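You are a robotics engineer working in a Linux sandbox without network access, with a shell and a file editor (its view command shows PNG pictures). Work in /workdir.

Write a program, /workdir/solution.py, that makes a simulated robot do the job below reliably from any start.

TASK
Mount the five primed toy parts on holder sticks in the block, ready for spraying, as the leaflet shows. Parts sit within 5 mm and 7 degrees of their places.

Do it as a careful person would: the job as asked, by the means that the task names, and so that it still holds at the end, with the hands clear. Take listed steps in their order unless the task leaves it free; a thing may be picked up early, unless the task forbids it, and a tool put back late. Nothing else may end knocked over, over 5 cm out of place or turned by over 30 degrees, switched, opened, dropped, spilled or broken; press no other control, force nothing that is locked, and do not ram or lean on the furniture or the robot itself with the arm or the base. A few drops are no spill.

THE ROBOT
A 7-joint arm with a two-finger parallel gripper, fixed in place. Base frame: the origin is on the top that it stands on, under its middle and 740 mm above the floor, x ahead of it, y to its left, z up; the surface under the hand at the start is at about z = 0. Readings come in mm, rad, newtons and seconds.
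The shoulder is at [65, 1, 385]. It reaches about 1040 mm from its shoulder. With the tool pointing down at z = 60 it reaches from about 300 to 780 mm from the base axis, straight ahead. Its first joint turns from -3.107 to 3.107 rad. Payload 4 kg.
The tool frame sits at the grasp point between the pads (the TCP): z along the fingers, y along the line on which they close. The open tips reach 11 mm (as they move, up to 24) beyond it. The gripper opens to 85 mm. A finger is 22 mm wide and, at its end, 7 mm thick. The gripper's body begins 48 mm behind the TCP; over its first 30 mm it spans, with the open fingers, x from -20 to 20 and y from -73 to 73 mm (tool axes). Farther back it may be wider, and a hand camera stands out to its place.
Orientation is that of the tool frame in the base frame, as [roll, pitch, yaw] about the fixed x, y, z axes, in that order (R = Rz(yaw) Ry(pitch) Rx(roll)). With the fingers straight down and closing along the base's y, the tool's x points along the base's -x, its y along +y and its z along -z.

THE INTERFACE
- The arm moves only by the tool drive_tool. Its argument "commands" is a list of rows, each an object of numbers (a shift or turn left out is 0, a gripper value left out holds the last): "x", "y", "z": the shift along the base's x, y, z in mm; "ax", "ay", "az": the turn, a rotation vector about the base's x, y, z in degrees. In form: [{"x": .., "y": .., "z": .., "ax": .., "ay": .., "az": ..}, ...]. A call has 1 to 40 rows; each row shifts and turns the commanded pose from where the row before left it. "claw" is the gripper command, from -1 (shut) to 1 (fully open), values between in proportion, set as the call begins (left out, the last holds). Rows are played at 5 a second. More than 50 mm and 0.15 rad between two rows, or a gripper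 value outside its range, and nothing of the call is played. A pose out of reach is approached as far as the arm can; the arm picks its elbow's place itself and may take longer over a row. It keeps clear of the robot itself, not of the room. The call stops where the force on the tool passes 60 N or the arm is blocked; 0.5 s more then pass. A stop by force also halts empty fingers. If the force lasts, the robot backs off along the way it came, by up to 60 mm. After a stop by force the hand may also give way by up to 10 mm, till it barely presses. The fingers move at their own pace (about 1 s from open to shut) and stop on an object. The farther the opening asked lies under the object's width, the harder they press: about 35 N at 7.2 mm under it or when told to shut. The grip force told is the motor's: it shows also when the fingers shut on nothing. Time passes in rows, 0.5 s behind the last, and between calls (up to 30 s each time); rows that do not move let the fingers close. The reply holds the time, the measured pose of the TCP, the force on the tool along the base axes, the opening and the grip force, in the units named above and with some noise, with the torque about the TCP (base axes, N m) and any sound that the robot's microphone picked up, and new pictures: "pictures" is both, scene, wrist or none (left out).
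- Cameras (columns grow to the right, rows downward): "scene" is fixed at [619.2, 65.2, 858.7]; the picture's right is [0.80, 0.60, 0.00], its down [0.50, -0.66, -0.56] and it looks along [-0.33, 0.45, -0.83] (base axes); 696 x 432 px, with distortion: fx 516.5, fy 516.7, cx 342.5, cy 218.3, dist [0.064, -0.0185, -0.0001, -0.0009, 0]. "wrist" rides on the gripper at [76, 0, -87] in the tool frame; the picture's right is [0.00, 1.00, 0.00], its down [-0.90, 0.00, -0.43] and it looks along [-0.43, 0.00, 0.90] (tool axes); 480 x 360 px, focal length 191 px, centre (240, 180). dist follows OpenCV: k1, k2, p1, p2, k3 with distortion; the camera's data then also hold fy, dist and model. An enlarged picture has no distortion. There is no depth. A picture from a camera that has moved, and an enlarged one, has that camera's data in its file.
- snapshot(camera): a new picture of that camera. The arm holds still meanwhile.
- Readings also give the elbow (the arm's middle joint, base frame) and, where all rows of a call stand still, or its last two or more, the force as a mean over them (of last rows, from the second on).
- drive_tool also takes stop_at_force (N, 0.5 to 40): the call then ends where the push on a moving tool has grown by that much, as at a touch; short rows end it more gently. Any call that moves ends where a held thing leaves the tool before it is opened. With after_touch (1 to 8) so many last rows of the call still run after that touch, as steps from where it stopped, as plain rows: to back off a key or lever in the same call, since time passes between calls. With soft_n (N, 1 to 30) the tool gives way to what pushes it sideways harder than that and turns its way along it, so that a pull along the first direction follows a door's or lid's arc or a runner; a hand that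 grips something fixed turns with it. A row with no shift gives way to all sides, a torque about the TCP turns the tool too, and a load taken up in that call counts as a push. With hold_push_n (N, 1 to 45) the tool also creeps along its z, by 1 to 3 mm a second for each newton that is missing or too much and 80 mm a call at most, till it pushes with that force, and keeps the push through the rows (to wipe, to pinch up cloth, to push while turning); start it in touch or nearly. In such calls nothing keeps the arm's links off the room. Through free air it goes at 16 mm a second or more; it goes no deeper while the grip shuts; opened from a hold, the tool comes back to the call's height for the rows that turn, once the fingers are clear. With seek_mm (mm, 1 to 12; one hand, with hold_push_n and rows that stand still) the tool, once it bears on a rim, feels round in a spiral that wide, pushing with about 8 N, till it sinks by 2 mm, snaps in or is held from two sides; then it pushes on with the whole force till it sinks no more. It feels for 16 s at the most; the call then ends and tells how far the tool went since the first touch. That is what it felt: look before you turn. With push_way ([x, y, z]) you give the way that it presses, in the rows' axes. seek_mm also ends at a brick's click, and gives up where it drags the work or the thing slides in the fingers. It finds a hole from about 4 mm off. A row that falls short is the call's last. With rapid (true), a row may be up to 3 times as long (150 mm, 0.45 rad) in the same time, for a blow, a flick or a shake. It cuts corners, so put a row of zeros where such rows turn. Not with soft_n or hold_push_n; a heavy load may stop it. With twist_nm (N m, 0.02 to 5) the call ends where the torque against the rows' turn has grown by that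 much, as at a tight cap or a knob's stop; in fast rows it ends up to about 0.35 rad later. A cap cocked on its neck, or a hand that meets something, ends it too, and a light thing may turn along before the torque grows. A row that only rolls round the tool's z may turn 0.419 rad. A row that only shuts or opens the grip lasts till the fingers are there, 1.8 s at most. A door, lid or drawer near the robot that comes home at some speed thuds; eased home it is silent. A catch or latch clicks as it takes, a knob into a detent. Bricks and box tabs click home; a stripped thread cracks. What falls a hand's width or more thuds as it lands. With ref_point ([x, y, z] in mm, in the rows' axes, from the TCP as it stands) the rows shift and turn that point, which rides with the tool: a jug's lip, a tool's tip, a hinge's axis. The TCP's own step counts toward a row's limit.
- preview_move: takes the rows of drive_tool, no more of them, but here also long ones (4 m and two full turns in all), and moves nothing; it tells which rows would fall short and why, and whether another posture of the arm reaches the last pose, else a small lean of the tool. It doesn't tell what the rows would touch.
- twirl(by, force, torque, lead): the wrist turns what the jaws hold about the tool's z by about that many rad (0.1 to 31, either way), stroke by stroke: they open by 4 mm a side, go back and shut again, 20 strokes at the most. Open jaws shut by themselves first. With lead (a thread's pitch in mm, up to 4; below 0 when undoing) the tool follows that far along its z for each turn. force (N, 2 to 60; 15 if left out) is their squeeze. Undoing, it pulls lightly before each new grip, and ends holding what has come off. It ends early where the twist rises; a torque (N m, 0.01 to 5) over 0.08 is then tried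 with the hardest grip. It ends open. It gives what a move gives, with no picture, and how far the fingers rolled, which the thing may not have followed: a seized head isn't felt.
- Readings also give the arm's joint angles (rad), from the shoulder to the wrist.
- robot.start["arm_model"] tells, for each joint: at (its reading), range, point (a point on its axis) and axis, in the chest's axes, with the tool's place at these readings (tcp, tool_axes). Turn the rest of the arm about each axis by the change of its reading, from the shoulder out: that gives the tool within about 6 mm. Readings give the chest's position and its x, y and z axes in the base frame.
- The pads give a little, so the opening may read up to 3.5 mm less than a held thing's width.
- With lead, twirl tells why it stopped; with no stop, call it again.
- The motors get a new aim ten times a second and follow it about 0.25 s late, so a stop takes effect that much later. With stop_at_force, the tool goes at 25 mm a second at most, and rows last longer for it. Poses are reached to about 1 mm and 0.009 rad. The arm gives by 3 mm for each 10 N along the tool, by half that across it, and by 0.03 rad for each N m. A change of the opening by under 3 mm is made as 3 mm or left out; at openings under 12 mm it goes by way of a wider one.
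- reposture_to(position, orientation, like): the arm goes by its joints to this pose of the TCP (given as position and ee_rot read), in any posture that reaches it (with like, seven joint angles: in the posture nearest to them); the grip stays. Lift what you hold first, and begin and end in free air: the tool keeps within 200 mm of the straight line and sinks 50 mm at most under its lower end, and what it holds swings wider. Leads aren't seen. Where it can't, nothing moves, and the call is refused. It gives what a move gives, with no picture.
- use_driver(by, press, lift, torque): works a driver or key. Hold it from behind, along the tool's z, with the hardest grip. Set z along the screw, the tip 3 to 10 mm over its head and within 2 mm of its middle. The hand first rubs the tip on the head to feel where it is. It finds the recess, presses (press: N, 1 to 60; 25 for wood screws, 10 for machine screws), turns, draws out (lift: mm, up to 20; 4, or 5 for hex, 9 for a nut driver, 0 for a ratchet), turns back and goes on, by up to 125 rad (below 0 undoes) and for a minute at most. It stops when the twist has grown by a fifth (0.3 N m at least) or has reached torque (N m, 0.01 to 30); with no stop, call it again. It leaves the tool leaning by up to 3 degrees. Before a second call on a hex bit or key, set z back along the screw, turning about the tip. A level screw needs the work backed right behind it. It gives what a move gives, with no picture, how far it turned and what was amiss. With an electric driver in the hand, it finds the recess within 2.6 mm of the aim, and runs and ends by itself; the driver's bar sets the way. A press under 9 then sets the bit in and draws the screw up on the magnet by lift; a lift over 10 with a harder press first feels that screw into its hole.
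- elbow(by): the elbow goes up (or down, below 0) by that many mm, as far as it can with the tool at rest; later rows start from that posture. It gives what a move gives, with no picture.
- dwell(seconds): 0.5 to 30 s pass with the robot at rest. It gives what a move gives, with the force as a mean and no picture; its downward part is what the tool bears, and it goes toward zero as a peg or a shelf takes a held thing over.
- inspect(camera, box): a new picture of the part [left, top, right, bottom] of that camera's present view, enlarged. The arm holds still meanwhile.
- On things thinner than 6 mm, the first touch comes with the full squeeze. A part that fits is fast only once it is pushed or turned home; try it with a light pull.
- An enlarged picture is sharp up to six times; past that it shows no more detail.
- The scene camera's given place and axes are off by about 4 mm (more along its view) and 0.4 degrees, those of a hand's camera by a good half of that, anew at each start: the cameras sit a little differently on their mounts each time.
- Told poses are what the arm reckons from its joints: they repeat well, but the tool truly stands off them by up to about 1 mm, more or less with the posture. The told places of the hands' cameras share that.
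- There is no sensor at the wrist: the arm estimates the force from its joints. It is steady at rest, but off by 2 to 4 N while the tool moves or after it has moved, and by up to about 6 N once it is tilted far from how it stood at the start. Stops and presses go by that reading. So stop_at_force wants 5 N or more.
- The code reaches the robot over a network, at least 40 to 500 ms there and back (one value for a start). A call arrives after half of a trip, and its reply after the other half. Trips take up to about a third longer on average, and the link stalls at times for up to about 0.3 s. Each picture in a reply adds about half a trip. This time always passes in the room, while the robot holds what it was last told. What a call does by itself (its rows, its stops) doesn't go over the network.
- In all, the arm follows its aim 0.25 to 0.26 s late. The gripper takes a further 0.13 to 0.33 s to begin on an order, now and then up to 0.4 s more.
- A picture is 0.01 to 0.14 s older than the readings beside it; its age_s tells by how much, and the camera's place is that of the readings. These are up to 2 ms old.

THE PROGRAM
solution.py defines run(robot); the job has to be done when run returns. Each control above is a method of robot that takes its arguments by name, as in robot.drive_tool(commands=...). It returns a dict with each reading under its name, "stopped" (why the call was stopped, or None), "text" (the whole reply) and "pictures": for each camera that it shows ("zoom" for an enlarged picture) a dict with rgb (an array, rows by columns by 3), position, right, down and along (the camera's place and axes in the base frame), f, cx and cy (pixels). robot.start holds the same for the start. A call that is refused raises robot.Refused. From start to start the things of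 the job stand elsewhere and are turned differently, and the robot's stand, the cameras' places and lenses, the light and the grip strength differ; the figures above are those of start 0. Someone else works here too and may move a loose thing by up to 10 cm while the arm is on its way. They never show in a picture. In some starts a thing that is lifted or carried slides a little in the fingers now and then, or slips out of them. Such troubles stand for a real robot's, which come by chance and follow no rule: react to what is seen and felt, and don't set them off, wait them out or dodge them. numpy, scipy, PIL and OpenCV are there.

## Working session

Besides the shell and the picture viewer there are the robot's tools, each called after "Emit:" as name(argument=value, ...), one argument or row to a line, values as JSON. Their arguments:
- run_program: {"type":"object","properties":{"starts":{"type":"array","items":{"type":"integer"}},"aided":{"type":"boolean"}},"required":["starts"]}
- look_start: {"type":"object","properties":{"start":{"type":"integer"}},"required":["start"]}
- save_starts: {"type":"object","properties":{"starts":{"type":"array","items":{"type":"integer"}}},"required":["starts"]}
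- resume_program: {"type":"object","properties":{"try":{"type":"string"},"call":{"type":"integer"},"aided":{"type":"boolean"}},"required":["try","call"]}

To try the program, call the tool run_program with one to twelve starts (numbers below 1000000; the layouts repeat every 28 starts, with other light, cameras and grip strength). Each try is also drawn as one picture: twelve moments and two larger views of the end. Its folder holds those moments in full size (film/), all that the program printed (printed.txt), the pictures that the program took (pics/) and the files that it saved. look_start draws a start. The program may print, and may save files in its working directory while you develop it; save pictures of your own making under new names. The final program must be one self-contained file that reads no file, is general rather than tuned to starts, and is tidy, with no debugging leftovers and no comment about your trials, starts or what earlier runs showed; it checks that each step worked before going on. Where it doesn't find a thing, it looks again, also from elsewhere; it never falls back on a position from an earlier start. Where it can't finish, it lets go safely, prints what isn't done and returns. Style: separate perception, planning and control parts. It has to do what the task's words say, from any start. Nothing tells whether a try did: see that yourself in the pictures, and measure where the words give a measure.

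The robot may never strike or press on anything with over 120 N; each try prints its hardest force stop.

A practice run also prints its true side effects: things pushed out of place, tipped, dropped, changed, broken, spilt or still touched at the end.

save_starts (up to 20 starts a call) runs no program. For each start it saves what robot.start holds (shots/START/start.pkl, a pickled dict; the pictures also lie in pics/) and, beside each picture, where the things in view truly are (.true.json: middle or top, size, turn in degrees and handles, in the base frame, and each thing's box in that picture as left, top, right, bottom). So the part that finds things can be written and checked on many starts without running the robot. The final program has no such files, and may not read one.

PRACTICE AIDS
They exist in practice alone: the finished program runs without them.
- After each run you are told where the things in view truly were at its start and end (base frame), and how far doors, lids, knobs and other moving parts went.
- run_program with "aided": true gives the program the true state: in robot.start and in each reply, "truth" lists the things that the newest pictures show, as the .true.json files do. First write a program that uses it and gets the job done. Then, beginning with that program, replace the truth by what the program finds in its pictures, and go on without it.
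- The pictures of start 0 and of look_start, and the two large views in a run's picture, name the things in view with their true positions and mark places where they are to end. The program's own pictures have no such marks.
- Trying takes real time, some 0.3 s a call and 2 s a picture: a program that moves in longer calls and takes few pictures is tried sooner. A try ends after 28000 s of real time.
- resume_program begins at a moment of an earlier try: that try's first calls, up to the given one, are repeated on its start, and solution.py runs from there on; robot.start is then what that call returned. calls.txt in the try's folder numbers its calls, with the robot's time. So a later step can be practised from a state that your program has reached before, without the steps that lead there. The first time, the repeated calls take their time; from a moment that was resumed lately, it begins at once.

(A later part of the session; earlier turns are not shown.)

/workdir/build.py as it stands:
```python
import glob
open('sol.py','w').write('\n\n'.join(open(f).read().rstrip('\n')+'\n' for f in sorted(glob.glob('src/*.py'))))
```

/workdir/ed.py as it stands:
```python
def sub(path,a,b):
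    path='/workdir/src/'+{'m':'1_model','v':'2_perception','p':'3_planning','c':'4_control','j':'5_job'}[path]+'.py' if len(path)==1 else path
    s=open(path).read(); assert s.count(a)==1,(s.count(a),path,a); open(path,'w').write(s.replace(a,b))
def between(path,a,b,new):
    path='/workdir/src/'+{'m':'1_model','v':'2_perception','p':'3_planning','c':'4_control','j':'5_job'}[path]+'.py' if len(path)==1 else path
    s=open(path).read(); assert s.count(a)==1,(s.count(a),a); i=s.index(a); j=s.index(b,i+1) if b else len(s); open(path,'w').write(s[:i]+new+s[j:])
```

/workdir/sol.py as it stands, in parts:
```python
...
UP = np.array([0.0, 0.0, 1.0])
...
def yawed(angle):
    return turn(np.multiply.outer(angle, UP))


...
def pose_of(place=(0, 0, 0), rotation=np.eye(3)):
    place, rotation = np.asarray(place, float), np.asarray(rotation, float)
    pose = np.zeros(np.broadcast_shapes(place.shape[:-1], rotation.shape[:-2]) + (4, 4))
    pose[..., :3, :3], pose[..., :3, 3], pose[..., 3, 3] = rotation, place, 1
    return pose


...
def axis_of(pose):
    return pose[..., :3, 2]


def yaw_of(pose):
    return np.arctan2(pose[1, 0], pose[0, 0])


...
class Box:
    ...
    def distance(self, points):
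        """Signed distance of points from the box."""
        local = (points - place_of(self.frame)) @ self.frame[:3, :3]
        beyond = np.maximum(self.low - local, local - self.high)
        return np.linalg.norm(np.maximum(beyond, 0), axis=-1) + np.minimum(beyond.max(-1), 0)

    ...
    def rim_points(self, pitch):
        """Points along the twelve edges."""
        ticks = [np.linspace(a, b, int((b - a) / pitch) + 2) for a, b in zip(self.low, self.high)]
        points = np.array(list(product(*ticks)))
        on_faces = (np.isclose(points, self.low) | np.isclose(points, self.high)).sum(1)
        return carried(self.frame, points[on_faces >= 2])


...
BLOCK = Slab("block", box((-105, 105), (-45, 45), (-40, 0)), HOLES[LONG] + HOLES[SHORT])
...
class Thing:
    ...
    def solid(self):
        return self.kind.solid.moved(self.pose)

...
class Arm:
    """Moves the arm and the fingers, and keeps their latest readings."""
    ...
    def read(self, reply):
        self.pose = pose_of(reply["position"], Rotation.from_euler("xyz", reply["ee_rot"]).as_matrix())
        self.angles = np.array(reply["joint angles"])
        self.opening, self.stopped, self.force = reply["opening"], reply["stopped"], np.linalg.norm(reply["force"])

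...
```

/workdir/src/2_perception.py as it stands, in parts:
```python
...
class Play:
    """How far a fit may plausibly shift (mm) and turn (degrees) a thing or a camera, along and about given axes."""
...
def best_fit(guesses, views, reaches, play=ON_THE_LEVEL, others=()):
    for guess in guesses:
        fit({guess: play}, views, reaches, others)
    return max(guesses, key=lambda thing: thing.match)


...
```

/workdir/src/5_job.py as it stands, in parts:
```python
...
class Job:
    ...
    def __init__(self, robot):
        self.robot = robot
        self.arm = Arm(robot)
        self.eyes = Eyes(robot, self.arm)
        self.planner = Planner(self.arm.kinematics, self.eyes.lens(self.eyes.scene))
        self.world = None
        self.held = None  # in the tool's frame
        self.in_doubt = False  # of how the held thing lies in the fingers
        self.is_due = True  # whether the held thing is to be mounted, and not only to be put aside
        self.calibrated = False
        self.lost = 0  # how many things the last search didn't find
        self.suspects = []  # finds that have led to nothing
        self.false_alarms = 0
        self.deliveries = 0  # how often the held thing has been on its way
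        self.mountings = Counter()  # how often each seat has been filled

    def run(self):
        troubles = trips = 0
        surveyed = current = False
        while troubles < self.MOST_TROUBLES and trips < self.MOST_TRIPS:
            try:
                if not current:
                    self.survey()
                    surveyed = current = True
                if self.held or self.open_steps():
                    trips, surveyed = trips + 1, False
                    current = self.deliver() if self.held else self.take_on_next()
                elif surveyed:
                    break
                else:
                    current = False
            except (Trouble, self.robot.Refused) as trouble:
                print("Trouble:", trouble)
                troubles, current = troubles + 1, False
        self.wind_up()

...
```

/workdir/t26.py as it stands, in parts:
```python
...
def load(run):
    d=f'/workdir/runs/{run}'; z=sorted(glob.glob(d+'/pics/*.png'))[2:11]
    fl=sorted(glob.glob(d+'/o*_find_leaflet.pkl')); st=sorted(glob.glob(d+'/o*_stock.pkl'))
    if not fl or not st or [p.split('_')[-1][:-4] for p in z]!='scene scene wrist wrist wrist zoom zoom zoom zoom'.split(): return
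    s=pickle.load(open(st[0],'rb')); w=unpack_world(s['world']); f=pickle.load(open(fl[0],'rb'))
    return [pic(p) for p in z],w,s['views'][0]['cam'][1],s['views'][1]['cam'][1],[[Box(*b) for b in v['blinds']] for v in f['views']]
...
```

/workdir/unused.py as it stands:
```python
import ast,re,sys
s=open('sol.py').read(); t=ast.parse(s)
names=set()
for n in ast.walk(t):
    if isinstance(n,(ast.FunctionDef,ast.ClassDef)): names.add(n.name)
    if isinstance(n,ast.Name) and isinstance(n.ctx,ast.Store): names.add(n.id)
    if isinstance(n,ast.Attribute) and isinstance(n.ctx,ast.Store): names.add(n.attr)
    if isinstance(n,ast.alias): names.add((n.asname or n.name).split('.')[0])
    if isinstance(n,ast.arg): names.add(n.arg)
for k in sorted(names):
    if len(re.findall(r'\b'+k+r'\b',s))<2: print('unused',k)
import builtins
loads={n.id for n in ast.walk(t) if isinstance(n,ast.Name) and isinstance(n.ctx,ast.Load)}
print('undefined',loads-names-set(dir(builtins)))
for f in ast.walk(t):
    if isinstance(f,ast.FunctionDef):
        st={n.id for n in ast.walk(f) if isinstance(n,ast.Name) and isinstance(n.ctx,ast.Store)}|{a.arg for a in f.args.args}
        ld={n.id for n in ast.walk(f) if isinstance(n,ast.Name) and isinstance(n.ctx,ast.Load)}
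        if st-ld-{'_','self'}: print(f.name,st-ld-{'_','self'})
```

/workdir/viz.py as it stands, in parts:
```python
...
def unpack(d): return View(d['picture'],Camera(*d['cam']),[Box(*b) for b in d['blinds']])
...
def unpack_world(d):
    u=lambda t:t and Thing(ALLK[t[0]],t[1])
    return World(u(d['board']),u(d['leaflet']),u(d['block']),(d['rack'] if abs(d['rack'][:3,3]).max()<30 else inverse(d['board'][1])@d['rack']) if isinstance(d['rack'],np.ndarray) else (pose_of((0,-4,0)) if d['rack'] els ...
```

```bash
cd /workdir; sed -n 76,125p runs/036_start106/log.txt | cut -c1-260; echo; sed -n 222,250p runs/036_start110/log.txt | cut -c1-260
```

```text
  259    #113 drive_tool t178 [344.6, 335.7, 105.9] open 25.7 F [0.5, -1.7, -2.0]  
  265   travel cost 2.8 tilt 55 [-0.4   1.18 -0.04  2.46  1.53 -0.84  0.61]
  267     follow long @[293.  171.5  25.5]t90.0m0.62s1.7 moved [ 0.2 -0.2  0.4] 0.5deg per view [[0.62, 0.75], [0.55, 1.0]] o031_follow
  267     racked long @[293.  171.5  25.5]t90.0m0.62s1.7 -> long @[292.9 171.4  25.3]t90.0m0.60s1.7
  271    #127 drive_tool t197 [292.5, 167.3, 37.8] open 7.6 F [1.2, 1.1, 0.8]  
  276     find_held long @[353.5 168.   92.9]t89.9m0.74s0.8 moved [ 0.3 -0.2  0.1] 0.3deg per view [[0.67, 0.36], [0.81, 0.39]] o032_find_held
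  276 mount 2 
  284   travel cost 0.5 tilt 35 [ 1.36  0.64 -0.03  2.28  1.45  0.62  0.39]
  286     find_held long @[310.2 314.4 157.9]t0.3m0.72s1.2 moved [ 0.7 -0.9 -0.3] 0.4deg per view [[0.67, 0.35], [0.74, 0.86]] o033_find_held
  286     joint long @[310.3 314.4 157.8]t0.2m0.72s1.2 d[ 0.1  0.  -0.1]0.1 | block@[383.  327.5  52.2]t0.1m0.59s1.1 d[-0.4 -0.4 -0.5]0.0 | scene d[-0.1  0.1  0.1]0.0 o034_joint
  288     find_held long @[310.4 314.3 135.3]t0.2m0.70s1.2 moved [-0.5  0.1  0.4] 0.4deg per view [[0.67, 0.35], [0.72, 0.86]] o035_find_held
  288     joint long @[310.6 314.3 135.2]t0.2m0.71s1.2 d[ 0.2 -0.  -0.1]0.1 | block@[383.2 327.6  52.3]t0.1m0.63s1.0 d[0.2 0.1 0.1]0.0 | scene d[-0.2  0.1  0.1]0.0 o036_joint
  292    #143 drive_tool t214 [298.4, 315.2, 130.0] open 7.6 F [0.2, -0.3, -1.6] stopped in row 7: the force on the tool changed by as much as was aske 
  292   push False foot-seat [ 0.8  0.4 23.2] F [0.2, -0.3, -1.6]
  296     find_held long @[311.3 315.2 136. ]t0.2m0.69s1.2 moved [0.2 0.  0.2] 0.1deg per view [[0.66, 0.36], [0.71, 0.86]] o037_find_held
  296     joint long @[311.5 315.2 136. ]t0.3m0.69s1.2 d[ 0.1 -0.   0. ]0.1 | block@[383.4 327.7  52.6]t0.1m0.63s1.0 d[0.2 0.1 0.3]0.0 | scene d[-0.2 -0.1  0.1]0.0 o038_joint
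  301    #151 drive_tool t221 [296.4, 316.4, 131.5] open 7.6 F [-0.2, -0.8, -0.4] stopped in row 6: the force on the tool changed by as much as was aske 
  301   push False foot-seat [-1.8  0.9 24.5] F [-0.2, -0.8, -0.4]
  304     find_held long @[310.9 314.5 135.3]t1.0m0.69s1.2 moved [-0.3 -0.1 -0.2] 1.1deg per view [[0.64, 0.35], [0.72, 0.86]] o039_find_held
  304     joint long @[311.3 314.5 135.2]t1.1m0.71s1.2 d[ 0.1 -0.  -0. ]0.1 | block@[383.4 327.6  52.4]t0.1m0.62s1.0 d[-0.  -0.1 -0.2]0.0 | scene d[-0.3  0.1  0.1]0.0 o040_joint
  310    #159 drive_tool t229 [299.7, 315.0, 130.8] open 7.6 F [-1.5, -0.3, 0.4] stopped in row 7: the force on the tool changed by as much as was aske 
  310   push False foot-seat [ 2.  -0.5 24.1] F [-1.5, -0.3, 0.4]
  312 PRINT Trouble: the long stick doesn't go onto its seat
  312 survey
  321   travel cost 0.6 tilt 12 [ 1.1   0.39  0.03  1.55  0.2   1.12 -1.2 ]
  323   board [-0.2 -0.   0. ] 0.80 o041_stock.pkl
  325     follow long @[450.  296.6 102.5]t0.2m0.64s1.6 moved [ 0.3 -0.2  0.1] 0.2deg per view [[0.57, 0.8], [0.71, 0.8]] o042_follow
  325   book long stick 0 True [ 0.3 -0.2  0.1] 0.2
  325     follow long @[380.  305.9 102.4]t0.3m0.68s1.6 moved [-0.3 -0.1  0. ] 0.3deg per view [[0.58, 0.8], [0.78, 0.8]] o043_follow
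  325   book long stick 1 True [-0.3 -0.1  0. ] 0.3
  325     follow short@[342.4 207.   25.1]t90.1m0.40s3.3 moved [-0.2 -0.2 -0.1] 0.2deg per view [[0.36, 1.0], [0.48, 0.66], [0.38, 1.0], [0.39, 0.66], [0.0, 0.0], [0.0, 0.0]] o044_follow
  325     follow short@[437.9 202.9  24.4]t88.7m0.44s4.0 moved [-0.6  0.  -0.7] 1.5deg per view [[0.37, 1.0], [0.53, 1.0], [0.38, 1.0], [0.48, 1.0], [0.0, 0.0], [0.0, 0.0]] o045_follow
  325     follow head@[360.1 640.3  27.7]t0.1m0.66s4.0 moved [-0.3 -0.2 -0.5] 0.1deg per view [[0.0, 0.0], [0.0, 0.0], [0.61, 1.0], [0.71, 1.0], [0.62, 1.0], [0.72, 1.0]] o046_follow
  325     follow head@[468.4 461.7  28. ]t0.1m0.71s4.0 moved [-0.1 -0.  -0.1] 0.1deg per view [[0.0, 0.0], [0.0, 0.0], [0.67, 1.0], [0.75, 1.0], [0.65, 1.0], [0.76, 1.0]] o047_follow
  326     follow head@[332.6 429.9  28.2]t0.3m0.62s4.6 moved [-0.2 -0.1 -0.1] 0.3deg per view [[0.5, 0.65], [0.0, 0.0], [0.55, 1.0], [0.72, 1.0], [0.56, 1.0], [0.74, 1.0]] o048_follow
  326     follow body@[276.1 624.3  28.8]t0.4m0.65s4.0 moved [-0.2 -0.  -0.2] 0.4deg per view [[0.0, 0.0], [0.0, 0.0], [0.63, 1.0], [0.68, 1.0], [0.63, 1.0], [0.67, 1.0]] o049_follow
  326     follow body@[481.8 724.1  29.1]t0.7m0.72s2.1 moved [ 0.1  0.1 -0. ] 0.7deg per view [[0.0, 0.0], [0.0, 0.0], [0.0, 0.0], [0.43, 0.09], [0.68, 1.0], [0.74, 1.0]] o050_follow
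  326     racked short@[342.4 207.   25.1]t90.1m0.40s3.3 -> short@[342.3 207.   25. ]t90.0m0.42s3.2
  326     racked short@[437.9 202.9  24.4]t88.7m0.44s4.0 -> short@[438.5 202.6  25.1]t90.0m0.44s4.0
  326   stock ['short@[342.3 207.   25. ]t90.0m0.42s3.2', 'short@[438.5 202.6  25.1]t90.0m0.44s4.0', 'head@[360.1 640.3  27.7]t0.1m0.66s4.0', 'head@[468.4 461.7  28. ]t0.1m0.71s4.0', 'head@[332.6 429.9  28.2]t0.3m0.62s4.6', 'body@[276.1 624.3  28.8]t0.4m0.65s4
  326 examine_held
  332   travel cost 0.4 tilt 30 [ 0.78  0.42 -0.02  1.87 -0.69  0.57 -1.04]
  333     find_held long @[341.8 456.3 285.9]t25.2m0.68s1.2 moved [ 0.1 -0.1  0.3] 0.9deg per view [[0.55, 0.37], [0.74, 0.79]] o052_find_held
  333 mount 2 
  340   travel cost 0.6 tilt 37 [1.36 0.79 0.01 1.84 0.69 0.98 0.56]
  341     gone? False short@[342.3 207.   25. ]t90.0m0.42s3.2 [[0.35, 1.0], [0.35, 0.62]] o053_gone
  342     find_held long @[310.3 314.7 157. ]t0.3m0.66s1.2 moved [0.5 0.1 0.2] 0.2deg per view [[0.51, 0.34], [0.71, 0.84]] o054_find_held
  342     joint long @[310.5 314.6 157. ]t0.3m0.66s1.2 d[ 0.1 -0.1 -0. ]0.1 | block@[383.4 327.8  52.5]t0.1m0.62s1.1 d[ 0.2 -0.   0.1]0.0 | scene d[-0.2  0.1  0.1]0.0 o055_joint
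  345     find_held long @[310.5 315.5 135.2]t0.2m0.67s1.2 moved [-0.5 -0.1 -0.3] 0.1deg per view [[0.55, 0.37], [0.73, 0.83]] o056_find_held
  345     joint long @[310.6 315.4 135.1]t0.1m0.66s1.2 d[ 0.1 -0.1 -0.1]0.1 | block@[383.4 327.7  52.5]t0.1m0.61s1.1 d[-0.  -0.1  0.1]0.0 | scene d[-0.2 -0.   0.1]0.0 o057_joint

  700     follow long @[285.3 220.1 103.5]t0.1m0.63s1.4 moved [0.3 0.3 1.4] 0.1deg per view [[0.5, 0.83], [0.6, 0.81]] o102_follow
  700   book long stick 0 True [0.3 0.3 1.4] 0.1
  700     follow head@[256.8 495.7  31.6]t112.7m0.71s4.0 moved [-0.9  1.4 -1.5] 1.4deg per view [[0.0, 0.0], [0.0, 0.0], [0.62, 1.0], [0.78, 1.0], [0.64, 1.0], [0.79, 1.0]] o103_follow
  701   stock ['head@[256.8 495.7  31.6]t112.7m0.71s4.0'] [('long ', 2), ('long ', 1), ('short', 1), ('short', 0), ('body', 1), ('body', 0), ('head', 2), ('head', 1), ('long ', 0)] o104_found
  702 fetch head@[256.8 495.7  31.6]t112.7m0.71s4.0 open 58.0 due True held [-16.   0.  12.] [ 0.99 -0.   -0.13]
  703    #407 drive_tool t681 [395.5, 285.1, 361.1] open 58.0 F [1.1, 1.3, 1.7]  
  706   travel cost 0.9 tilt 30 [1.47 0.87 0.01 1.89 1.33 0.47 0.81]
  709     follow head@[257.  495.5  32. ]t113.2m0.80s2.0 moved [ 0.3 -0.2  0.4] 1.4deg per view [[0.8, 1.0], [0.79, 1.0]] o105_follow
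  710     identify_part head@[257.1 495.6  32. ]t113.7m0.80s2.0  o106_identify_part
  716    #419 drive_tool t702 [251.6, 493.5, 40.7] open 43.2 F [0.6, -2.4, 2.0]  
  719    #421 drive_tool t705 [312.9, 489.8, 107.7] open 32.4 F [-0.7, 0.5, 1.4] stopped in row 6: the held thing left the tool; the commanded pose is  
  719 PRINT Trouble: a move fell short (stopped in row 6: the held thing left the tool; the commanded pose is now the measured one)
  719 survey
  723 PRINT Trouble: the head has left the fingers
  723 survey
  725    #423 drive_tool t710 [353.3, 459.0, 179.6] open 26.0 F [0.6, -1.2, 2.4]  
  728   travel cost 0.7 tilt 12 [ 0.56  0.48 -0.07  1.41 -0.1   1.43  2.48]
  731   board [0. 0. 0.] 0.77 o107_stock.pkl
  732     follow body@[335.2 322.2 110.1]t0.3m0.81s2.0 moved [ 0.7 -0.1  1.3] 0.3deg per view [[0.83, 1.0], [0.78, 1.0]] o108_follow
  732   book body 1 True [ 0.7 -0.1  1.3] 0.3
  733     follow body@[331.  253.  110.2]t0.2m0.72s2.0 moved [0.1 0.6 1.3] 0.2deg per view [[0.71, 1.0], [0.73, 1.0]] o109_follow
  733   book body 0 True [0.1 0.6 1.3] 0.2
  733     follow head@[292.6 358.7 147.2]t0.7m0.62s2.0 moved [ 0.2 -0.9  1.4] 0.7deg per view [[0.67, 1.0], [0.57, 1.0]] o110_follow
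  733   book head 2 True [ 0.2 -0.9  1.4] 0.7
  733     follow head@[289.3 289.9 147.4]t0.2m0.71s2.0 moved [0.6 0.3 1.4] 0.2deg per view [[0.79, 1.0], [0.62, 1.0]] o111_follow
  733   book head 1 True [0.6 0.3 1.4] 0.2
  733     follow long @[285.3 220.1 103.5]t0.1m0.63s1.4 moved [0.2 0.3 1.4] 0.1deg per view [[0.5, 0.77], [0.6, 0.82]] o112_follow
  733   book long stick 0 True [0.2 0.3 1.4] 0.1
  744     identify_part head@[339.  516.2  32.2]t113.8m0.80s5.0  o113_identify_part
```

```bash
cd /workdir; grep -l Traceback runs/0[23]*/log.txt; cat > e1.py <<'EOF'
from ed import *
sub('j','''        self.robot = robot
        self.arm = Arm(robot)
        self.eyes''','''        self.setbacks = (Trouble, robot.Refused, ValueError)  # the last where a fit has nothing to go on
        self.arm = Arm(robot)
        self.eyes''')
s=open('src/5_job.py').read(); print(s.count('self.robot')); s=s.replace('except (Trouble, self.robot.Refused) as','except self.setbacks as'); print(s.count('self.robot')); open('src/5_job.py','w').write(s)
EOF
python3 e1.py; python3 build.py; python3 unused.py; awk 'length>120' src/*.py; cat solution.py
```

```text
2
0
undefined {'trouble'}
import sys; sys.path.insert(0,'/workdir')
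import dev
from dev import run
dev.TROUBLES=12
```

Emit:
run_program(
  starts=[118,138,139,143,148,152],
)

```text
start 118: the program ran to its end; ended at 787 s after 497 calls; force stops 0; side effects: none; picture: runs/037_start118/film.png
truly, at the start (base frame, mm): stick block middle [468.0, 31.0, 32.0], turned 136.0 degrees; long holder stick middle [710.0, -20.0, 25.0], turned -134.0 degrees; long holder stick middle [644.0, -90.0, 25.0], turned -134.0 degrees; long holder stick middle [577.0, -159.0, 25.0], turned -134.0 degrees; short holder stick middle [663.0, -42.0, 25.0], turned -134.0 degrees; short holder stick middle [597.0, -111.0, 25.0], turned -134.0 degrees; primed toy head middle [433.0, 336.0, 25.0], turned 57.0 degrees; primed toy head middle [292.0, 228.0, 34.0], turned 99.0 degrees; primed toy head middle [536.0, 125.0, 34.0], turned -164.0 degrees; primed toy body middle [610.0, 74.0, 37.0], turned -118.0 degrees; primed toy body middle [369.0, 199.0, 37.0], turned 87.0 degrees; spraying stand leaflet middle [329.0, -211.0, 133.0], turned 127.0 degrees; work board middle [489.0, 53.0, 12.0], turned 136.0 degrees
truly, at the end (base frame, mm): stick block middle [469.0, 30.0, 32.0], turned 136.0 degrees; long holder stick middle [403.0, 63.0, 87.0], turned 145.0 degrees; long holder stick middle [454.0, 14.0, 87.0], turned 145.0 degrees; long holder stick middle [504.0, -35.0, 87.0], turned -65.0 degrees; short holder stick middle [459.0, 70.0, 68.0], turned 117.0 degrees; short holder stick middle [509.0, 21.0, 68.0], turned 116.0 degrees; primed toy head middle [403.0, 63.0, 152.0], turned 153.0 degrees; primed toy head middle [455.0, 15.0, 152.0], turned 61.0 degrees; primed toy head middle [504.0, -36.0, 152.0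], turned 145.0 degrees; primed toy body middle [510.0, 21.0, 117.0], turned -118.0 degrees; primed toy body middle [459.0, 70.0, 117.0], turned -13.0 degrees; work board middle [489.0, 53.0, 12.0], turned 136.0 degrees; spraying stand leaflet middle [329.0, -211.0, 133.0], turned 127.0 degrees
All five parts are mounted. [1075s]

start 138: the program ran to its end; ended at 766 s after 455 calls; force stops 0; side effects: none; picture: runs/037_start138/film.png
truly, at the start (base frame, mm): stick block middle [310.0, 289.0, 32.0], turned 87.0 degrees; long holder stick middle [428.0, 72.0, 25.0], turned 177.0 degrees; long holder stick middle [332.0, 78.0, 25.0], turned 177.0 degrees; long holder stick middle [236.0, 83.0, 25.0], turned 177.0 degrees; short holder stick middle [381.0, 94.0, 25.0], turned 177.0 degrees; short holder stick middle [285.0, 100.0, 25.0], turned 177.0 degrees; primed toy head middle [318.0, 599.0, 34.0], turned 102.0 degrees; primed toy head middle [463.0, 681.0, 17.0], turned -61.0 degrees; primed toy head middle [390.0, 436.0, 34.0], turned -77.0 degrees; primed toy body middle [412.0, 258.0, 37.0], turned 15.0 degrees; primed toy body middle [458.0, 526.0, 37.0], turned -120.0 degrees; work board middle [340.0, 288.0, 12.0], turned 87.0 degrees; spraying stand leaflet middle [23.0, 466.0, 133.0], turned 84.0 degrees
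truly, at the end (base frame, mm): stick block middle [310.0, 289.0, 32.0], turned 87.0 degrees; long holder stick middle [292.0, 360.0, 87.0], turned -55.0 degrees; long holder stick middle [288.0, 290.0, 87.0], turned -55.0 degrees; long holder stick middle [284.0, 221.0, 87.0], turned -45.0 degrees; short holder stick middle [334.0, 323.0, 68.0], turned -45.0 degrees; short holder stick middle [330.0, 253.0, 68.0], turned -48.0 degrees; primed toy head middle [288.0, 291.0, 152.0], turned 93.0 degrees; primed toy head middle [285.0, 221.0, 152.0], turned 75.0 degrees; primed toy head middle [292.0, 360.0, 152.0], turned -76.0 degrees; primed toy body middle [334.0, 323.0, 117.0], turned 25.0 degrees; primed toy body middle [330.0, 253.0, 117.0], turned -60.0 degrees; work board middle [340.0, 288.0, 12.0], turned 87.0 degrees; spraying stand leaflet middle [23.0, 466.0, 133.0], turned 84.0 degrees
truly, parts that move: teal mailer right inner wall turns from 90 (shut) to 0 (open) degrees: 0 at the start, 0 to 0 on the way, 0 at the end
All five parts are mounted. [1017s]

start 139: the program ran to its end; ended at 1911 s after 1116 calls; force stops 0; side effects: none; picture: runs/037_start139/film.png
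truly, at the start (base frame, mm): stick block middle [594.0, -10.0, 32.0], turned 145.0 degrees; long holder stick middle [524.0, -168.0, 25.0], turned 135.0 degrees; long holder stick middle [457.0, -99.0, 25.0], turned 135.0 degrees; long holder stick middle [389.0, -31.0, 25.0], turned 135.0 degrees; short holder stick middle [504.0, -120.0, 25.0], turned 135.0 degrees; short holder stick middle [437.0, -52.0, 25.0], turned 135.0 degrees; primed toy head middle [913.0, 292.0, 17.0], turned 16.0 degrees; primed toy head middle [707.0, 264.0, 34.0], turned -28.0 degrees; primed toy head middle [727.0, 183.0, 34.0], turned 159.0 degrees; primed toy body middle [717.0, 43.0, 37.0], turned 109.0 degrees; primed toy body middle [585.0, 209.0, 37.0], turned -2.0 degrees; work board middle [603.0, 51.0, 12.0], turned 45.0 degrees; spraying stand leaflet middle [338.0, 235.0, 133.0], turned 42.0 degrees
truly, at the end (base frame, mm): stick block middle [592.0, -12.0, 32.0], turned 144.0 degrees; long holder stick middle [523.0, 12.0, 87.0], turned 105.0 degrees; long holder stick middle [636.0, -70.0, 87.0], turned 157.0 degrees; long holder stick middle [580.0, -29.0, 87.0], turned 157.0 degrees; short holder stick middle [577.0, 27.0, 68.0], turned -35.0 degrees; short holder stick middle [634.0, -14.0, 68.0], turned 129.0 degrees; primed toy head middle [523.0, 12.0, 152.0], turned -89.0 degrees; primed toy head middle [580.0, -30.0, 152.0], turned 2.0 degrees; primed toy head middle [636.0, -69.0, 152.0], turned 149.0 degrees; primed toy body middle [577.0, 27.0, 117.0], turned 4.0 degrees; primed toy body middle [634.0, -14.0, 117.0], turned -33.0 degrees; work board middle [603.0, 52.0, 12.0], turned 45.0 degrees; spraying stand leaflet middle [338.0, 235.0, 133.0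], turned 42.0 degrees
Trouble: a long stick isn't where it was; Trouble: a short stick isn't where it was; Trouble: the short stick doesn't go onto its seat; Trouble: a head isn't where it was; All five parts are mounted. [2480s]

start 143: the program ran to its end; ended at 1789 s after 1290 calls; force stops 0; side effects: none; picture: runs/037_start143/film.png
truly, at the start (base frame, mm): stick block middle [504.0, -43.0, 32.0], turned 93.0 degrees; long holder stick middle [767.0, -78.0, 25.0], turned -135.0 degrees; long holder stick middle [699.0, -146.0, 25.0], turned -135.0 degrees; long holder stick middle [631.0, -214.0, 25.0], turned -135.0 degrees; short holder stick middle [720.0, -99.0, 25.0], turned -135.0 degrees; short holder stick middle [652.0, -167.0, 25.0], turned -135.0 degrees; primed toy head middle [515.0, 234.0, 34.0], turned 168.0 degrees; primed toy head middle [368.0, 291.0, 34.0], turned -31.0 degrees; primed toy head middle [617.0, 98.0, 34.0], turned 159.0 degrees; primed toy body middle [301.0, 181.0, 37.0], turned -20.0 degrees; primed toy body middle [377.0, 397.0, 17.0], turned -114.0 degrees
truly, at the end (base frame, mm): stick block middle [490.0, -114.0, 31.0], turned 90.0 degrees; long holder stick middle [465.0, -46.0, 87.0], turned 105.0 degrees; long holder stick middle [465.0, -117.0, 85.0], turned 135.0 degrees; long holder stick middle [466.0, -187.0, 84.0], turned 135.0 degrees; short holder stick middle [510.0, -81.0, 68.0], turned 75.0 degrees; short holder stick middle [510.0, -151.0, 66.0], turned 75.0 degrees; primed toy head middle [464.0, -188.0, 148.0], turned 109.0 degrees; primed toy head middle [464.0, -119.0, 150.0], turned -85.0 degrees; primed toy head middle [464.0, -48.0, 152.0], turned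 107.0 degrees; primed toy body middle [509.0, -153.0, 115.0], turned 8.0 degrees; primed toy body middle [509.0, -83.0, 117.0], turned -61.0 degrees; work board middle [548.0, -1.0, 12.0], turned 135.0 degrees; spraying stand leaflet middle [341.0, -255.0, 133.0], turned 139.0 degrees
Trouble: a block isn't where it was; A head sits askew.; A head sits askew.; Trouble: the seat of the head isn't where it was; A body sits askew.; A body sits askew.; A long stick sits askew.; A long stick sits askew.; A body sits askew.; A body sits askew.; A long stick sits askew.; Trouble: a body isn't where it was; A body sits askew.; A body sits askew.; Trouble: the seat of the body isn't where it was; A body sits askew.; A body sits askew.; A head sits askew.; A head sits askew.; A head sits askew.; A head sits askew.; A body sits askew.; A head sits askew.; A head sits askew.; A head sits askew.; A head sits askew.; A head sits askew.; A head sits askew.; A head sits askew.; All five parts are mounted. [2340s]

start 148: the program ran to its end; ended at 691 s after 459 calls; force stops 0; side effects: none; picture: runs/037_start148/film.png
truly, at the start (base frame, mm): stick block middle [567.0, 49.0, 32.0], turned -91.0 degrees; long holder stick middle [489.0, -207.0, 25.0], turned 133.0 degrees; long holder stick middle [423.0, -138.0, 25.0], turned 133.0 degrees; long holder stick middle [357.0, -68.0, 25.0], turned 133.0 degrees; short holder stick middle [470.0, -159.0, 25.0], turned 133.0 degrees; short holder stick middle [404.0, -90.0, 25.0], turned 133.0 degrees; primed toy head middle [802.0, 109.0, 34.0], turned -171.0 degrees; primed toy head middle [894.0, 236.0, 17.0], turned 132.0 degrees; primed toy head middle [736.0, 210.0, 34.0], turned -131.0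 degrees; primed toy body middle [691.0, -60.0, 37.0], turned 0.0 degrees; primed toy body middle [711.0, 101.0, 37.0], turned 41.0 degrees; spraying stand leaflet middle [424.0, 246.0, 133.0], turned 43.0 degrees
truly, at the end (base frame, mm): stick block middle [567.0, 49.0, 32.0], turned -91.0 degrees; long holder stick middle [590.0, 119.0, 87.0], turned -104.0 degrees; long holder stick middle [588.0, 50.0, 87.0], turned -174.0 degrees; long holder stick middle [588.0, -21.0, 87.0], turned -115.0 degrees; short holder stick middle [544.0, 15.0, 68.0], turned -126.0 degrees; primed toy head middle [587.0, 51.0, 152.0], turned 58.0 degrees; primed toy head middle [588.0, -21.0, 152.0], turned -165.0 degrees; primed toy head middle [589.0, 119.0, 152.0], turned 168.0 degrees; primed toy body middle [545.0, 85.0, 117.0], turned 10.0 degrees; primed toy body middle [544.0, 15.0, 117.0], turned 120.0 degrees; spraying stand leaflet middle [424.0, 246.0, 133.0], turned 43.0 degrees; work board middle [573.0, 10.0, 12.0], turned 43.0 degrees
All five parts are mounted. [971s]

start 152: the program ran to its end; ended at 874 s after 546 calls; force stops 0; side effects: none; picture: runs/037_start152/film.png
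truly, at the start (base frame, mm): stick block middle [394.0, -41.0, 32.0], turned 149.0 degrees; long holder stick middle [712.0, -159.0, 25.0], turned -133.0 degrees; long holder stick middle [647.0, -230.0, 25.0], turned -133.0 degrees; long holder stick middle [582.0, -300.0, 25.0], turned -133.0 degrees; short holder stick middle [666.0, -182.0, 25.0], turned -133.0 degrees; short holder stick middle [601.0, -252.0, 25.0], turned -133.0 degrees; primed toy head middle [493.0, 94.0, 34.0], turned 83.0 degrees; primed toy head middle [219.0, 207.0, 16.0], turned 87.0 degrees; primed toy head middle [568.0, 18.0, 34.0], turned -176.0 degrees; primed toy body middle [272.0, 70.0, 37.0], turned -3.0 degrees; primed toy body middle [372.0, 203.0, 37.0], turned -14.0 degrees; spraying stand leaflet middle [272.0, -314.0, 133.0], turned 140.0 degrees; work board middle [490.0, -90.0, 12.0], turned 137.0 degrees
truly, at the end (base frame, mm): stick block middle [393.0, -41.0, 32.0], turned 149.0 degrees; long holder stick middle [323.0, -23.0, 87.0], turned 75.0 degrees; long holder stick middle [382.0, -60.0, 87.0], turned 104.0 degrees; long holder stick middle [442.0, -96.0, 87.0], turned 77.0 degrees; short holder stick middle [375.0, -4.0, 68.0], turned 95.0 degrees; short holder stick middle [435.0, -40.0, 68.0], turned 126.0 degrees; primed toy head middle [442.0, -96.0, 152.0], turned 94.0 degrees; primed toy head middle [323.0, -23.0, 152.0], turned 111.0 degrees; primed toy head middle [382.0, -60.0, 152.0], turned -168.0 degrees; primed toy body middle [376.0, -3.0, 116.0], turned -3.0 degrees; primed toy body middle [435.0, -39.0, 116.0], turned -34.0 degrees; work board middle [490.0, -90.0, 12.0], turned 137.0 degrees
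A head sits askew.; A head sits askew.; All five parts are mounted. [1174s]
```

View /workdir/runs/037_start143/film.png

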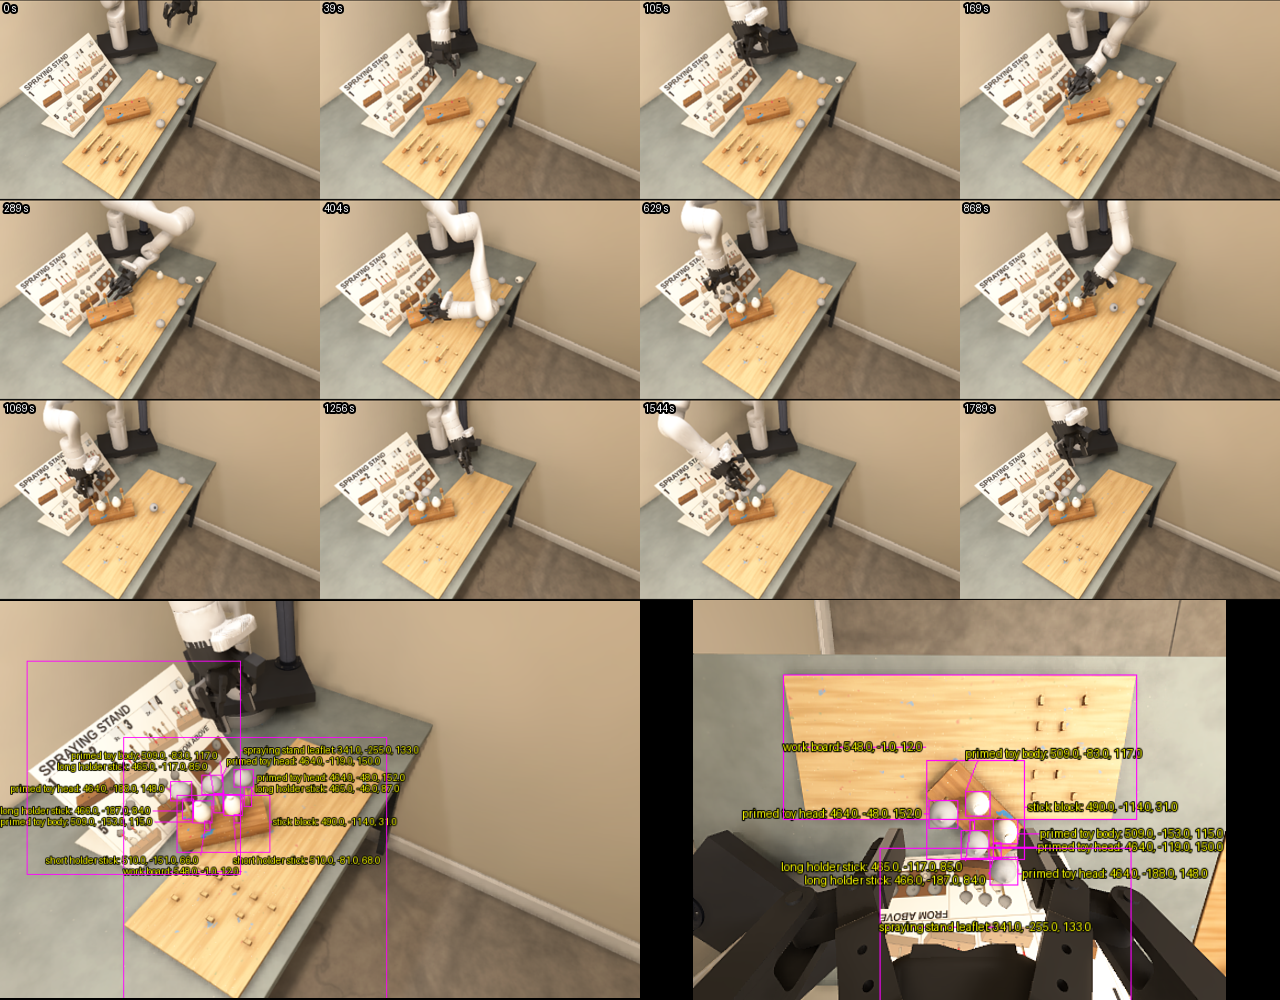

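```bash
cd /workdir; grep -nE "PRINT|NUDGE|set_down|push False|stopped|blocked|DOUBT|UNSET|gone\? True|fetch|find_block|mount " runs/037_start143/log.txt | cut -c1-170 | head -90; grep -oE "^ *[0-9]+ +joint.*block@[^|]*" runs/037_start143/log.txt | sed -E 's/joint.*block@/ /' | awk 'NR%3==1' | head -30
```

```text
8:   69     find_block block@[502.6 -44.3  52. ]t0.0m0.43s2.0  o003_find_block
37:  324 fetch long @[ 642.1 -225.    25. ]t90.0m0.47s4.0 open 26.0 due True held [67.  0. 34.] [-0.97 -0.   -0.26]
44:  343 mount 0 
55:  388 fetch long @[ 710.2 -157.1   25. ]t90.0m0.49s4.0 open 26.0 due True held [-50.   0.  24.] [ 0.98  0.   -0.17]
58:  399     gone? True block@[504.4 -43.3  51.8]t0.0m0.68s1.0 [[0.0, 0.05], [0.03, 0.8]] o025_gone
59:  399 PRINT Trouble: a block isn't where it was
63:  413     find_block block@[ 494.3 -122.2   52. ]t0.0m0.56s3.9  o026_find_block
81:  443 fetch long @[ 710.3 -156.8   25.1]t90.0m0.45s4.0 open 26.0 due True held [-62.   0.  26.] [ 0.98 -0.   -0.17]
88:  463 mount 1 
99:  514 fetch long @[778.5 -89.4  24.9]t90.0m0.47s3.4 open 26.0 due True held [-51.  -0.  22.] [ 1.    0.   -0.09]
106:  535 mount 2 
117:  616 fetch short@[ 649.4 -164.1   25.1]t90.0m0.49s4.0 open 26.0 due True held [-35.   0.  29.] [ 0.94 -0.   -0.34]
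124:  641 mount 0 
135:  687 fetch short@[717.4 -96.3  25. ]t90.0m0.45s4.0 open 26.0 due True held [-33.   0.  28.] [ 0.97 -0.   -0.26]
142:  705 mount 1 
153:  740 fetch body@[301.6 180.8  30.5]t1.0m0.67s2.2 open 53.875 due True held [ 6. -0. 27.] [-0.33  0.01 -0.94]
160:  761 mount 0 
171:  805 fetch body@[379.4 390.7  19.3]t105.7m0.78s2.6 open 53.875 due True held [-17.   0.  11.] [ 1.   -0.   -0.08]
178:  830 mount 1 
189:  873 fetch head@[616.6  97.5  27.5]t0.5m0.57s4.3 open 58.0 due True held [-3.  0. 28.] [ 0.17 -0.01 -0.99]
196:  897 mount 0 
206:  926 PRINT A head sits askew.
208:  931 fetch head@[ 482.1 -198.   143.9]t1.2m0.62s2.0 open 58.0 due True held [-3.  0. 24.] [ 0.18 -0.02 -0.98]
214:  949 mount 0 
224:  984 PRINT A head sits askew.
226:  989 fetch head@[ 482.9 -198.2  143.8]t1.4m0.67s2.0 open 58.0 due True held [-3.  0. 24.] [ 0.18 -0.02 -0.98]
232: 1008 mount 0 
242: 1053 mount 0 
252: 1099 mount 2 
256: 1112 PRINT Trouble: the seat of the head isn't where it was
261: 1123 PRINT A body sits askew.
264: 1123 PRINT A body sits askew.
270: 1124 PRINT A long stick sits askew.
273: 1124 PRINT A long stick sits askew.
280: 1126 set_down 
289: 1149 PRINT A body sits askew.
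292: 1149 PRINT A body sits askew.
300: 1149 PRINT A long stick sits askew.
312: 1168 fetch long @[456.  -61.5 101.8]t4.6m0.60s1.6 open 26.0 due True held [39.  0. 57.] [-0.62  0.   -0.79]
318: 1188 mount 2 
320: 1191     gone? True body@[ 514.9 -158.6  106.9]t1.2m0.66s1.6 [[0.0, 0.0], [0.02, 1.0]] o153_gone
321: 1191     gone? True body@[504.  -90.2 109. ]t3.1m0.69s2.0 [[-0.07, 0.55], [0.02, 1.0]] o154_gone
322: 1191     gone? True block@[ 491.1 -123.2   51. ]t0.4m0.44s2.9 [[0.06, 0.63], [0.03, 0.8]] o155_gone
323: 1191 PRINT Trouble: a body isn't where it was
326: 1204     find_block block@[ 492.  -110.4   52. ]t0.0m0.35s3.5  o156_find_block
329: 1207 PRINT A body sits askew.
332: 1207 PRINT A body sits askew.
346: 1210 mount 2 
357: 1238 fetch body@[508.  -77.7 109.2]t3.1m0.67s1.8 open 53.875 due True held [12. -0. 20.] [-0.68  0.   -0.73]
363: 1257 mount 0 
369: 1271 PRINT Trouble: the seat of the body isn't where it was
372: 1285     find_block block@[ 489.  -114.7   52. ]t0.0m0.34s3.5  o182_find_block
375: 1288 PRINT A body sits askew.
392: 1290 mount 1 
403: 1325 fetch body@[ 508.8 -153.2  108.2]t0.8m0.64s1.0 open 53.875 due True held [ 0.  0. 25.] [-0.01 -0.01 -1.  ]
409: 1343 mount 0 
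419: 1376 PRINT A body sits askew.
421: 1376 fetch body@[ 509.7 -151.5  107.2]t1.7m0.78s1.6 open 53.875 due True held [ 0.  0. 25.] [-0.02 -0.02 -1.  ]
427: 1393 mount 0 
438: 1421 fetch head@[515.1 234.1  27.6]t1.0m0.56s4.0 open 58.0 due True held [-0. -0. 26.] [ 0.01  0.01 -1.  ]
445: 1442 mount 0 
456: 1479 fetch head@[367.  291.7  28.4]t0.3m0.45s2.5 open 58.0 due True held [ 0.  0. 25.] [-0. -0. -1.]
463: 1498 mount 1 
473: 1531 PRINT A head sits askew.
475: 1533 fetch head@[ 464.7 -117.8  144.1]t1.4m0.66s1.7 open 58.0 due True held [ 0.  0. 24.] [-0.02 -0.02 -1.  ]
481: 1552 mount 1 
491: 1582 PRINT A head sits askew.
493: 1585 fetch head@[ 464.  -118.2  144. ]t1.6m0.68s1.6 open 58.0 due True held [-2.  0. 24.] [ 0.15 -0.02 -0.99]
499: 1604 mount 1 
510: 1636 fetch head@[519.4  89.1  32.1]t133.2m0.75s4.0 open 58.0 due True held [16.  3. 11.] [-0.98 -0.19 -0.1 ]
517: 1663 mount 2 
527: 1707 PRINT A head sits askew.
529: 1708 fetch head@[462.2 -48.6 145.6]t2.9m0.59s1.8 open 58.0 due True held [11.  1. 20.] [-0.67 -0.04 -0.74]
535: 1724 mount 2 
545: 1762 PRINT A head sits askew.
547: 1763 fetch head@[463.3 -49.3 145.8]t1.5m0.57s2.0 open 58.0 due True held [ 8.  0. 22.] [-0.51 -0.03 -0.86]
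553: 1782 mount 2 
571: 1831 PRINT A body sits askew.
574: 1831 PRINT A head sits askew.
581: 1833 fetch body@[507.  -83.4 108.7]t3.6m0.71s2.0 open 53.875 due True held [ 9. -1. 22.] [-0.55  0.03 -0.84]
587: 1853 mount 1 
598: 1893 fetch head@[ 463.5 -189.9  142.6]t2.1m0.61s1.6 open 58.0 due True held [ 3.  0. 24.] [-0.21  0.   -0.98]
604: 1915 mount 0 
628: 1957 PRINT A head sits askew.
631: 1959 fetch head@[461.2 -49.2 145.3]t2.9m0.60s2.0 open 58.0 due True held [-2.  1. 24.] [ 0.15 -0.04 -0.99]
637: 1981 mount 2 
659: 2028 PRINT A head sits askew.
664: 2031 fetch head@[ 463.8 -119.7  144.1]t2.3m0.64s2.0 open 58.0 due True held [-8.  0. 22.] [ 0.47 -0.02 -0.88]
670: 2054 mount 1 
690: 2099 PRINT A head sits askew.
   85      [504.3 -43.4  52. ]t0.0m0.72s3.0 d[ 0. -0.  0.]0.1 
   89      [504.3 -43.4  52. ]t0.0m0.60s2.0 d[0. 0. 0.]0.0 
  478      [ 492.8 -122.2   51.4]t0.0m0.70s0.6 d[-1.5 -0.1 -0.6]0.0 
  554      [ 492.9 -122.    50.7]t0.1m0.60s0.6 d[ 0.3  0.1 -0.2]0.0 
  716      [ 492.8 -121.9   50.8]t0.1m0.61s0.6 d[-0.   0.2  0.1]0.1 
  782      [ 492.8 -122.2   50.6]t0.2m0.67s0.8 d[-0.1 -0.2 -0.1]0.0 
  907      [ 493.  -122.2   51.2]t0.2m0.63s0.8 d[ 0.9 -0.8  0.3]0.2 
  966      [ 493.1 -121.9   51.3]t0.3m0.68s0.7 d[0.2 0.1 0.1]0.0 
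 1050      [ 491.3 -122.5   51. ]t0.3m0.47s0.6 d[-1.5 -0.5 -0.2]0.0 
 1097      [ 491.  -123.6   51. ]t0.4m0.35s0.8 d[ 0.1 -0.7  0. ]0.3 
 1220      [ 492.6 -110.2   51.6]t0.0m0.55s0.8 d[ 0.1  0.1 -0.3]0.0 
 1299      [ 489.6 -114.5   51.8]t0.0m0.52s0.8 d[ 0.6  0.2 -0.2]0.2 
 1356      [ 489.1 -114.2   51.4]t0.1m0.52s0.7 d[-0.3  0.  -0.1]0.0 
 1452      [ 488.8 -114.5   50.9]t0.1m0.57s0.6 d[-0.9 -0.2 -0.1]0.1 
 1512      [ 488.6 -114.4   50.9]t0.2m0.57s0.6 d[-0.4  0.2  0. ]0.0 
 1612      [ 489.1 -114.8   51. ]t0.2m0.55s0.6 d[ 0.1 -0.1  0.1]0.0 
 1685      [ 488.9 -114.9   50.1]t0.3m0.38s0.6 d[ 0.6 -0.2 -0.1]0.2 
 1789      [ 489.6 -114.9   50.8]t0.4m0.49s0.8 d[ 0.1  0.4 -0. ]0.0 
 1865      [ 488.6 -114.4   50.7]t0.5m0.52s0.9 d[-0. -0. -0.]0.1 
 1989      [ 489.2 -114.7   50.2]t0.5m0.58s0.6 d[ 1.3  0.1 -0. ]0.1 
 2067      [ 489.3 -115.    50.4]t0.6m0.60s0.5 d[-0.1 -0.   0.1]0.0 
 2187      [ 489.7 -114.7   50.6]t0.7m0.62s0.7 d[0.6 0.1 0.3]0.1 
 2255      [ 489.1 -114.9   50.6]t0.7m0.63s0.6 d[ 0.3 -0.  -0.2]0.0 
```

```bash
cd /workdir; sed -n 385,402p src/2_perception.py; cat > t32.py <<'EOF'
import glob,pickle,sys
from viz import *
for f in sorted(glob.glob('runs/037_start143/o*_stock.pkl'))+[sorted(glob.glob(f'runs/{d}/o*_stock.pkl'))[i] for d in '037_start139 037_start152 037_start148 037_start138 037_start118 036_start111 036_start110 036_start124'.split() for i in (0,-1)]:
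    d=pickle.load(open(f,'rb')); w=unpack_world(d['world']); vs=[unpack(v) for v in d['views']]
    lev=Thing(BLOCK,pose_of(w.block.middle*[1,1,0]+UP*52,yawed(yaw_of(w.block.pose)))); 
    a=best_fit([Thing(BLOCK,lev.pose)],vs,(3,2,1),others=w.things)
    b=best_fit([Thing(BLOCK,lev.pose)],vs,(4,3,2,1),Play((15,15,1),(2,2,10)),others=w.things)
    over=w.board.solid.distance(lev.solid.rim_points(300)*[1,1,0]+UP*6).max()
    print(f[5:],len(w.mounted),f'over {over:.0f} level m{a.match:.2f} tilted m{b.match:.2f}',np.degrees(axis_of(b.pose)[:2]),b.middle,flush=True)
EOF
OMP_NUM_THREADS=1 python3 t32.py
```

```text
def find_block(views, board, former=None):
    """The block is redder than the board. It is taken to have turned by less than a right angle since it was seen."""
    places = carried(board.pose, grid((380, 200), 8, [BLOCK_TOP - BOARD_TOP]))
    redness = tints(places[:, None] + grid(24, 12), views, board)[..., 1]
    red_share = (redness > 0.09).sum((0, 2)) / (np.isfinite(redness).sum((0, 2)) + 5)
    turns = all_round(6)
    if former:
        turns = turns[turns[:, :, 0] @ former.pose[:3, 0] > 0]
    reddest = places[np.argsort(-red_share)[:400]]
    guesses = spaced(sweep(BLOCK, pose_of(rotation=turns), reddest, views, 4, keep=30), 15)[:3]
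    if not former:
        guesses += [Thing(BLOCK, guess.pose @ HALF_TURN) for guess in guesses]
    return best_fit(guesses, views, (12, 8, 4, 2, 1))


def apparent_shift(block, view):
037_start143/o008_stock.pkl 0 over 19 level m0.57 tilted m0.58 [0.4  0.07] [503.73 -43.34  51.67]
037_start143/o027_stock.pkl 1 over 77 level m0.56 tilted m0.58 [ 0.15 -0.39] [ 494.2  -122.27   51.61]
037_start143/o124_stock.pkl 7 over 81 level m0.43 tilted m0.54 [-1.33 -1.52] [ 491.82 -123.32   52.31]
037_start143/o135_stock.pkl 3 over 81 level m0.43 tilted m0.57 [-1.42 -1.62] [ 491.11 -123.39   51.37]
037_start143/o157_stock.pkl 4 over 75 level m0.37 tilted m0.40 [-1.   -0.46] [ 491.95 -110.45   51.8 ]
037_start143/o183_stock.pkl 5 over 83 level m0.43 tilted m0.50 [-1.14 -1.01] [ 488.91 -114.64   51.37]
037_start143/o277_stock.pkl 10 over 83 level m0.40 tilted m0.50 [-0.99 -1.31] [ 489.   -114.64   51.4 ]
037_start143/o300_stock.pkl 10 over 84 level m0.42 tilted m0.50 [-1.02 -1.25] [ 488.85 -114.71   51.27]
037_start143/o315_stock.pkl 10 over 84 level m0.40 tilted m0.50 [-1.03 -1.3 ] [ 488.92 -114.7    51.29]
037_start143/o330_stock.pkl 10 over 84 level m0.42 tilted m0.53 [-0.98 -1.18] [ 488.72 -114.81   51.21]
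037_start143/o353_stock.pkl 10 over 84 level m0.40 tilted m0.49 [-1.1  -1.27] [ 489.03 -114.63   51.46]
037_start143/o368_stock.pkl 10 over 84 level m0.43 tilted m0.52 [-1.08 -1.27] [ 488.88 -114.75   51.31]
037_start143/o383_stock.pkl 10 over 84 level m0.39 tilted m0.50 [-1.08 -1.27] [ 488.94 -114.79   51.39]
037_start139/o008_stock.pkl 0 over 2 level m0.48 tilted m0.49 [0.28 0.25] [593.2  -11.47  51.61]
037_start139/o385_stock.pkl 10 over 2 level m0.46 tilted m0.47 [ 0.15 -0.4 ] [592.07 -12.76  52.35]
037_start152/o008_stock.pkl 0 over -6 level m0.52 tilted m0.53 [0.21 0.13] [393.87 -40.6   52.49]
037_start152/o133_stock.pkl 10 over -6 level m0.52 tilted m0.59 [0.02 0.68] [392.77 -40.32  53.11]
037_start148/o008_stock.pkl 0 over -5 level m0.54 tilted m0.55 [ 0.08 -0.2 ] [567.99  50.32  51.87]
037_start148/o113_stock.pkl 10 over -5 level m0.50 tilted m0.50 [ 0.19 -0.16] [568.09  49.89  52.39]
037_start138/o008_stock.pkl 0 over -6 level m0.49 tilted m0.50 [0.86 0.25] [309.64 288.89  52.04]
037_start138/o114_stock.pkl 10 over -6 level m0.53 tilted m0.59 [1.22 0.34] [309.46 288.62  51.9 ]
037_start118/o008_stock.pkl 0 over -6 level m0.52 tilted m0.53 [-0.02  0.22] [467.99  30.59  51.79]
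037_start118/o124_stock.pkl 10 over -6 level m0.49 tilted m0.52 [0.05 0.32] [468.58  29.65  52.18]
036_start111/o008_stock.pkl 0 over 3 level m0.54 tilted m0.54 [0.4  0.33] [593.61 -10.21  52.15]
036_start111/o126_stock.pkl 10 over 3 level m0.51 tilted m0.52 [ 0.2  -0.01] [594.1   -9.82  52.47]
036_start110/o008_stock.pkl 0 over -6 level m0.59 tilted m0.61 [0.24 0.15] [310.17 287.86  51.56]
036_start110/o124_stock.pkl 10 over -6 level m0.54 tilted m0.57 [0.51 0.26] [310.77 288.64  52.63]
036_start124/o008_stock.pkl 0 over -6 level m0.47 tilted m0.49 [-0.04  0.02] [394.93 -40.26  52.64]
036_start124/o113_stock.pkl 10 over -6 level m0.50 tilted m0.50 [0.13 0.02] [393.43 -40.37  51.86]
```

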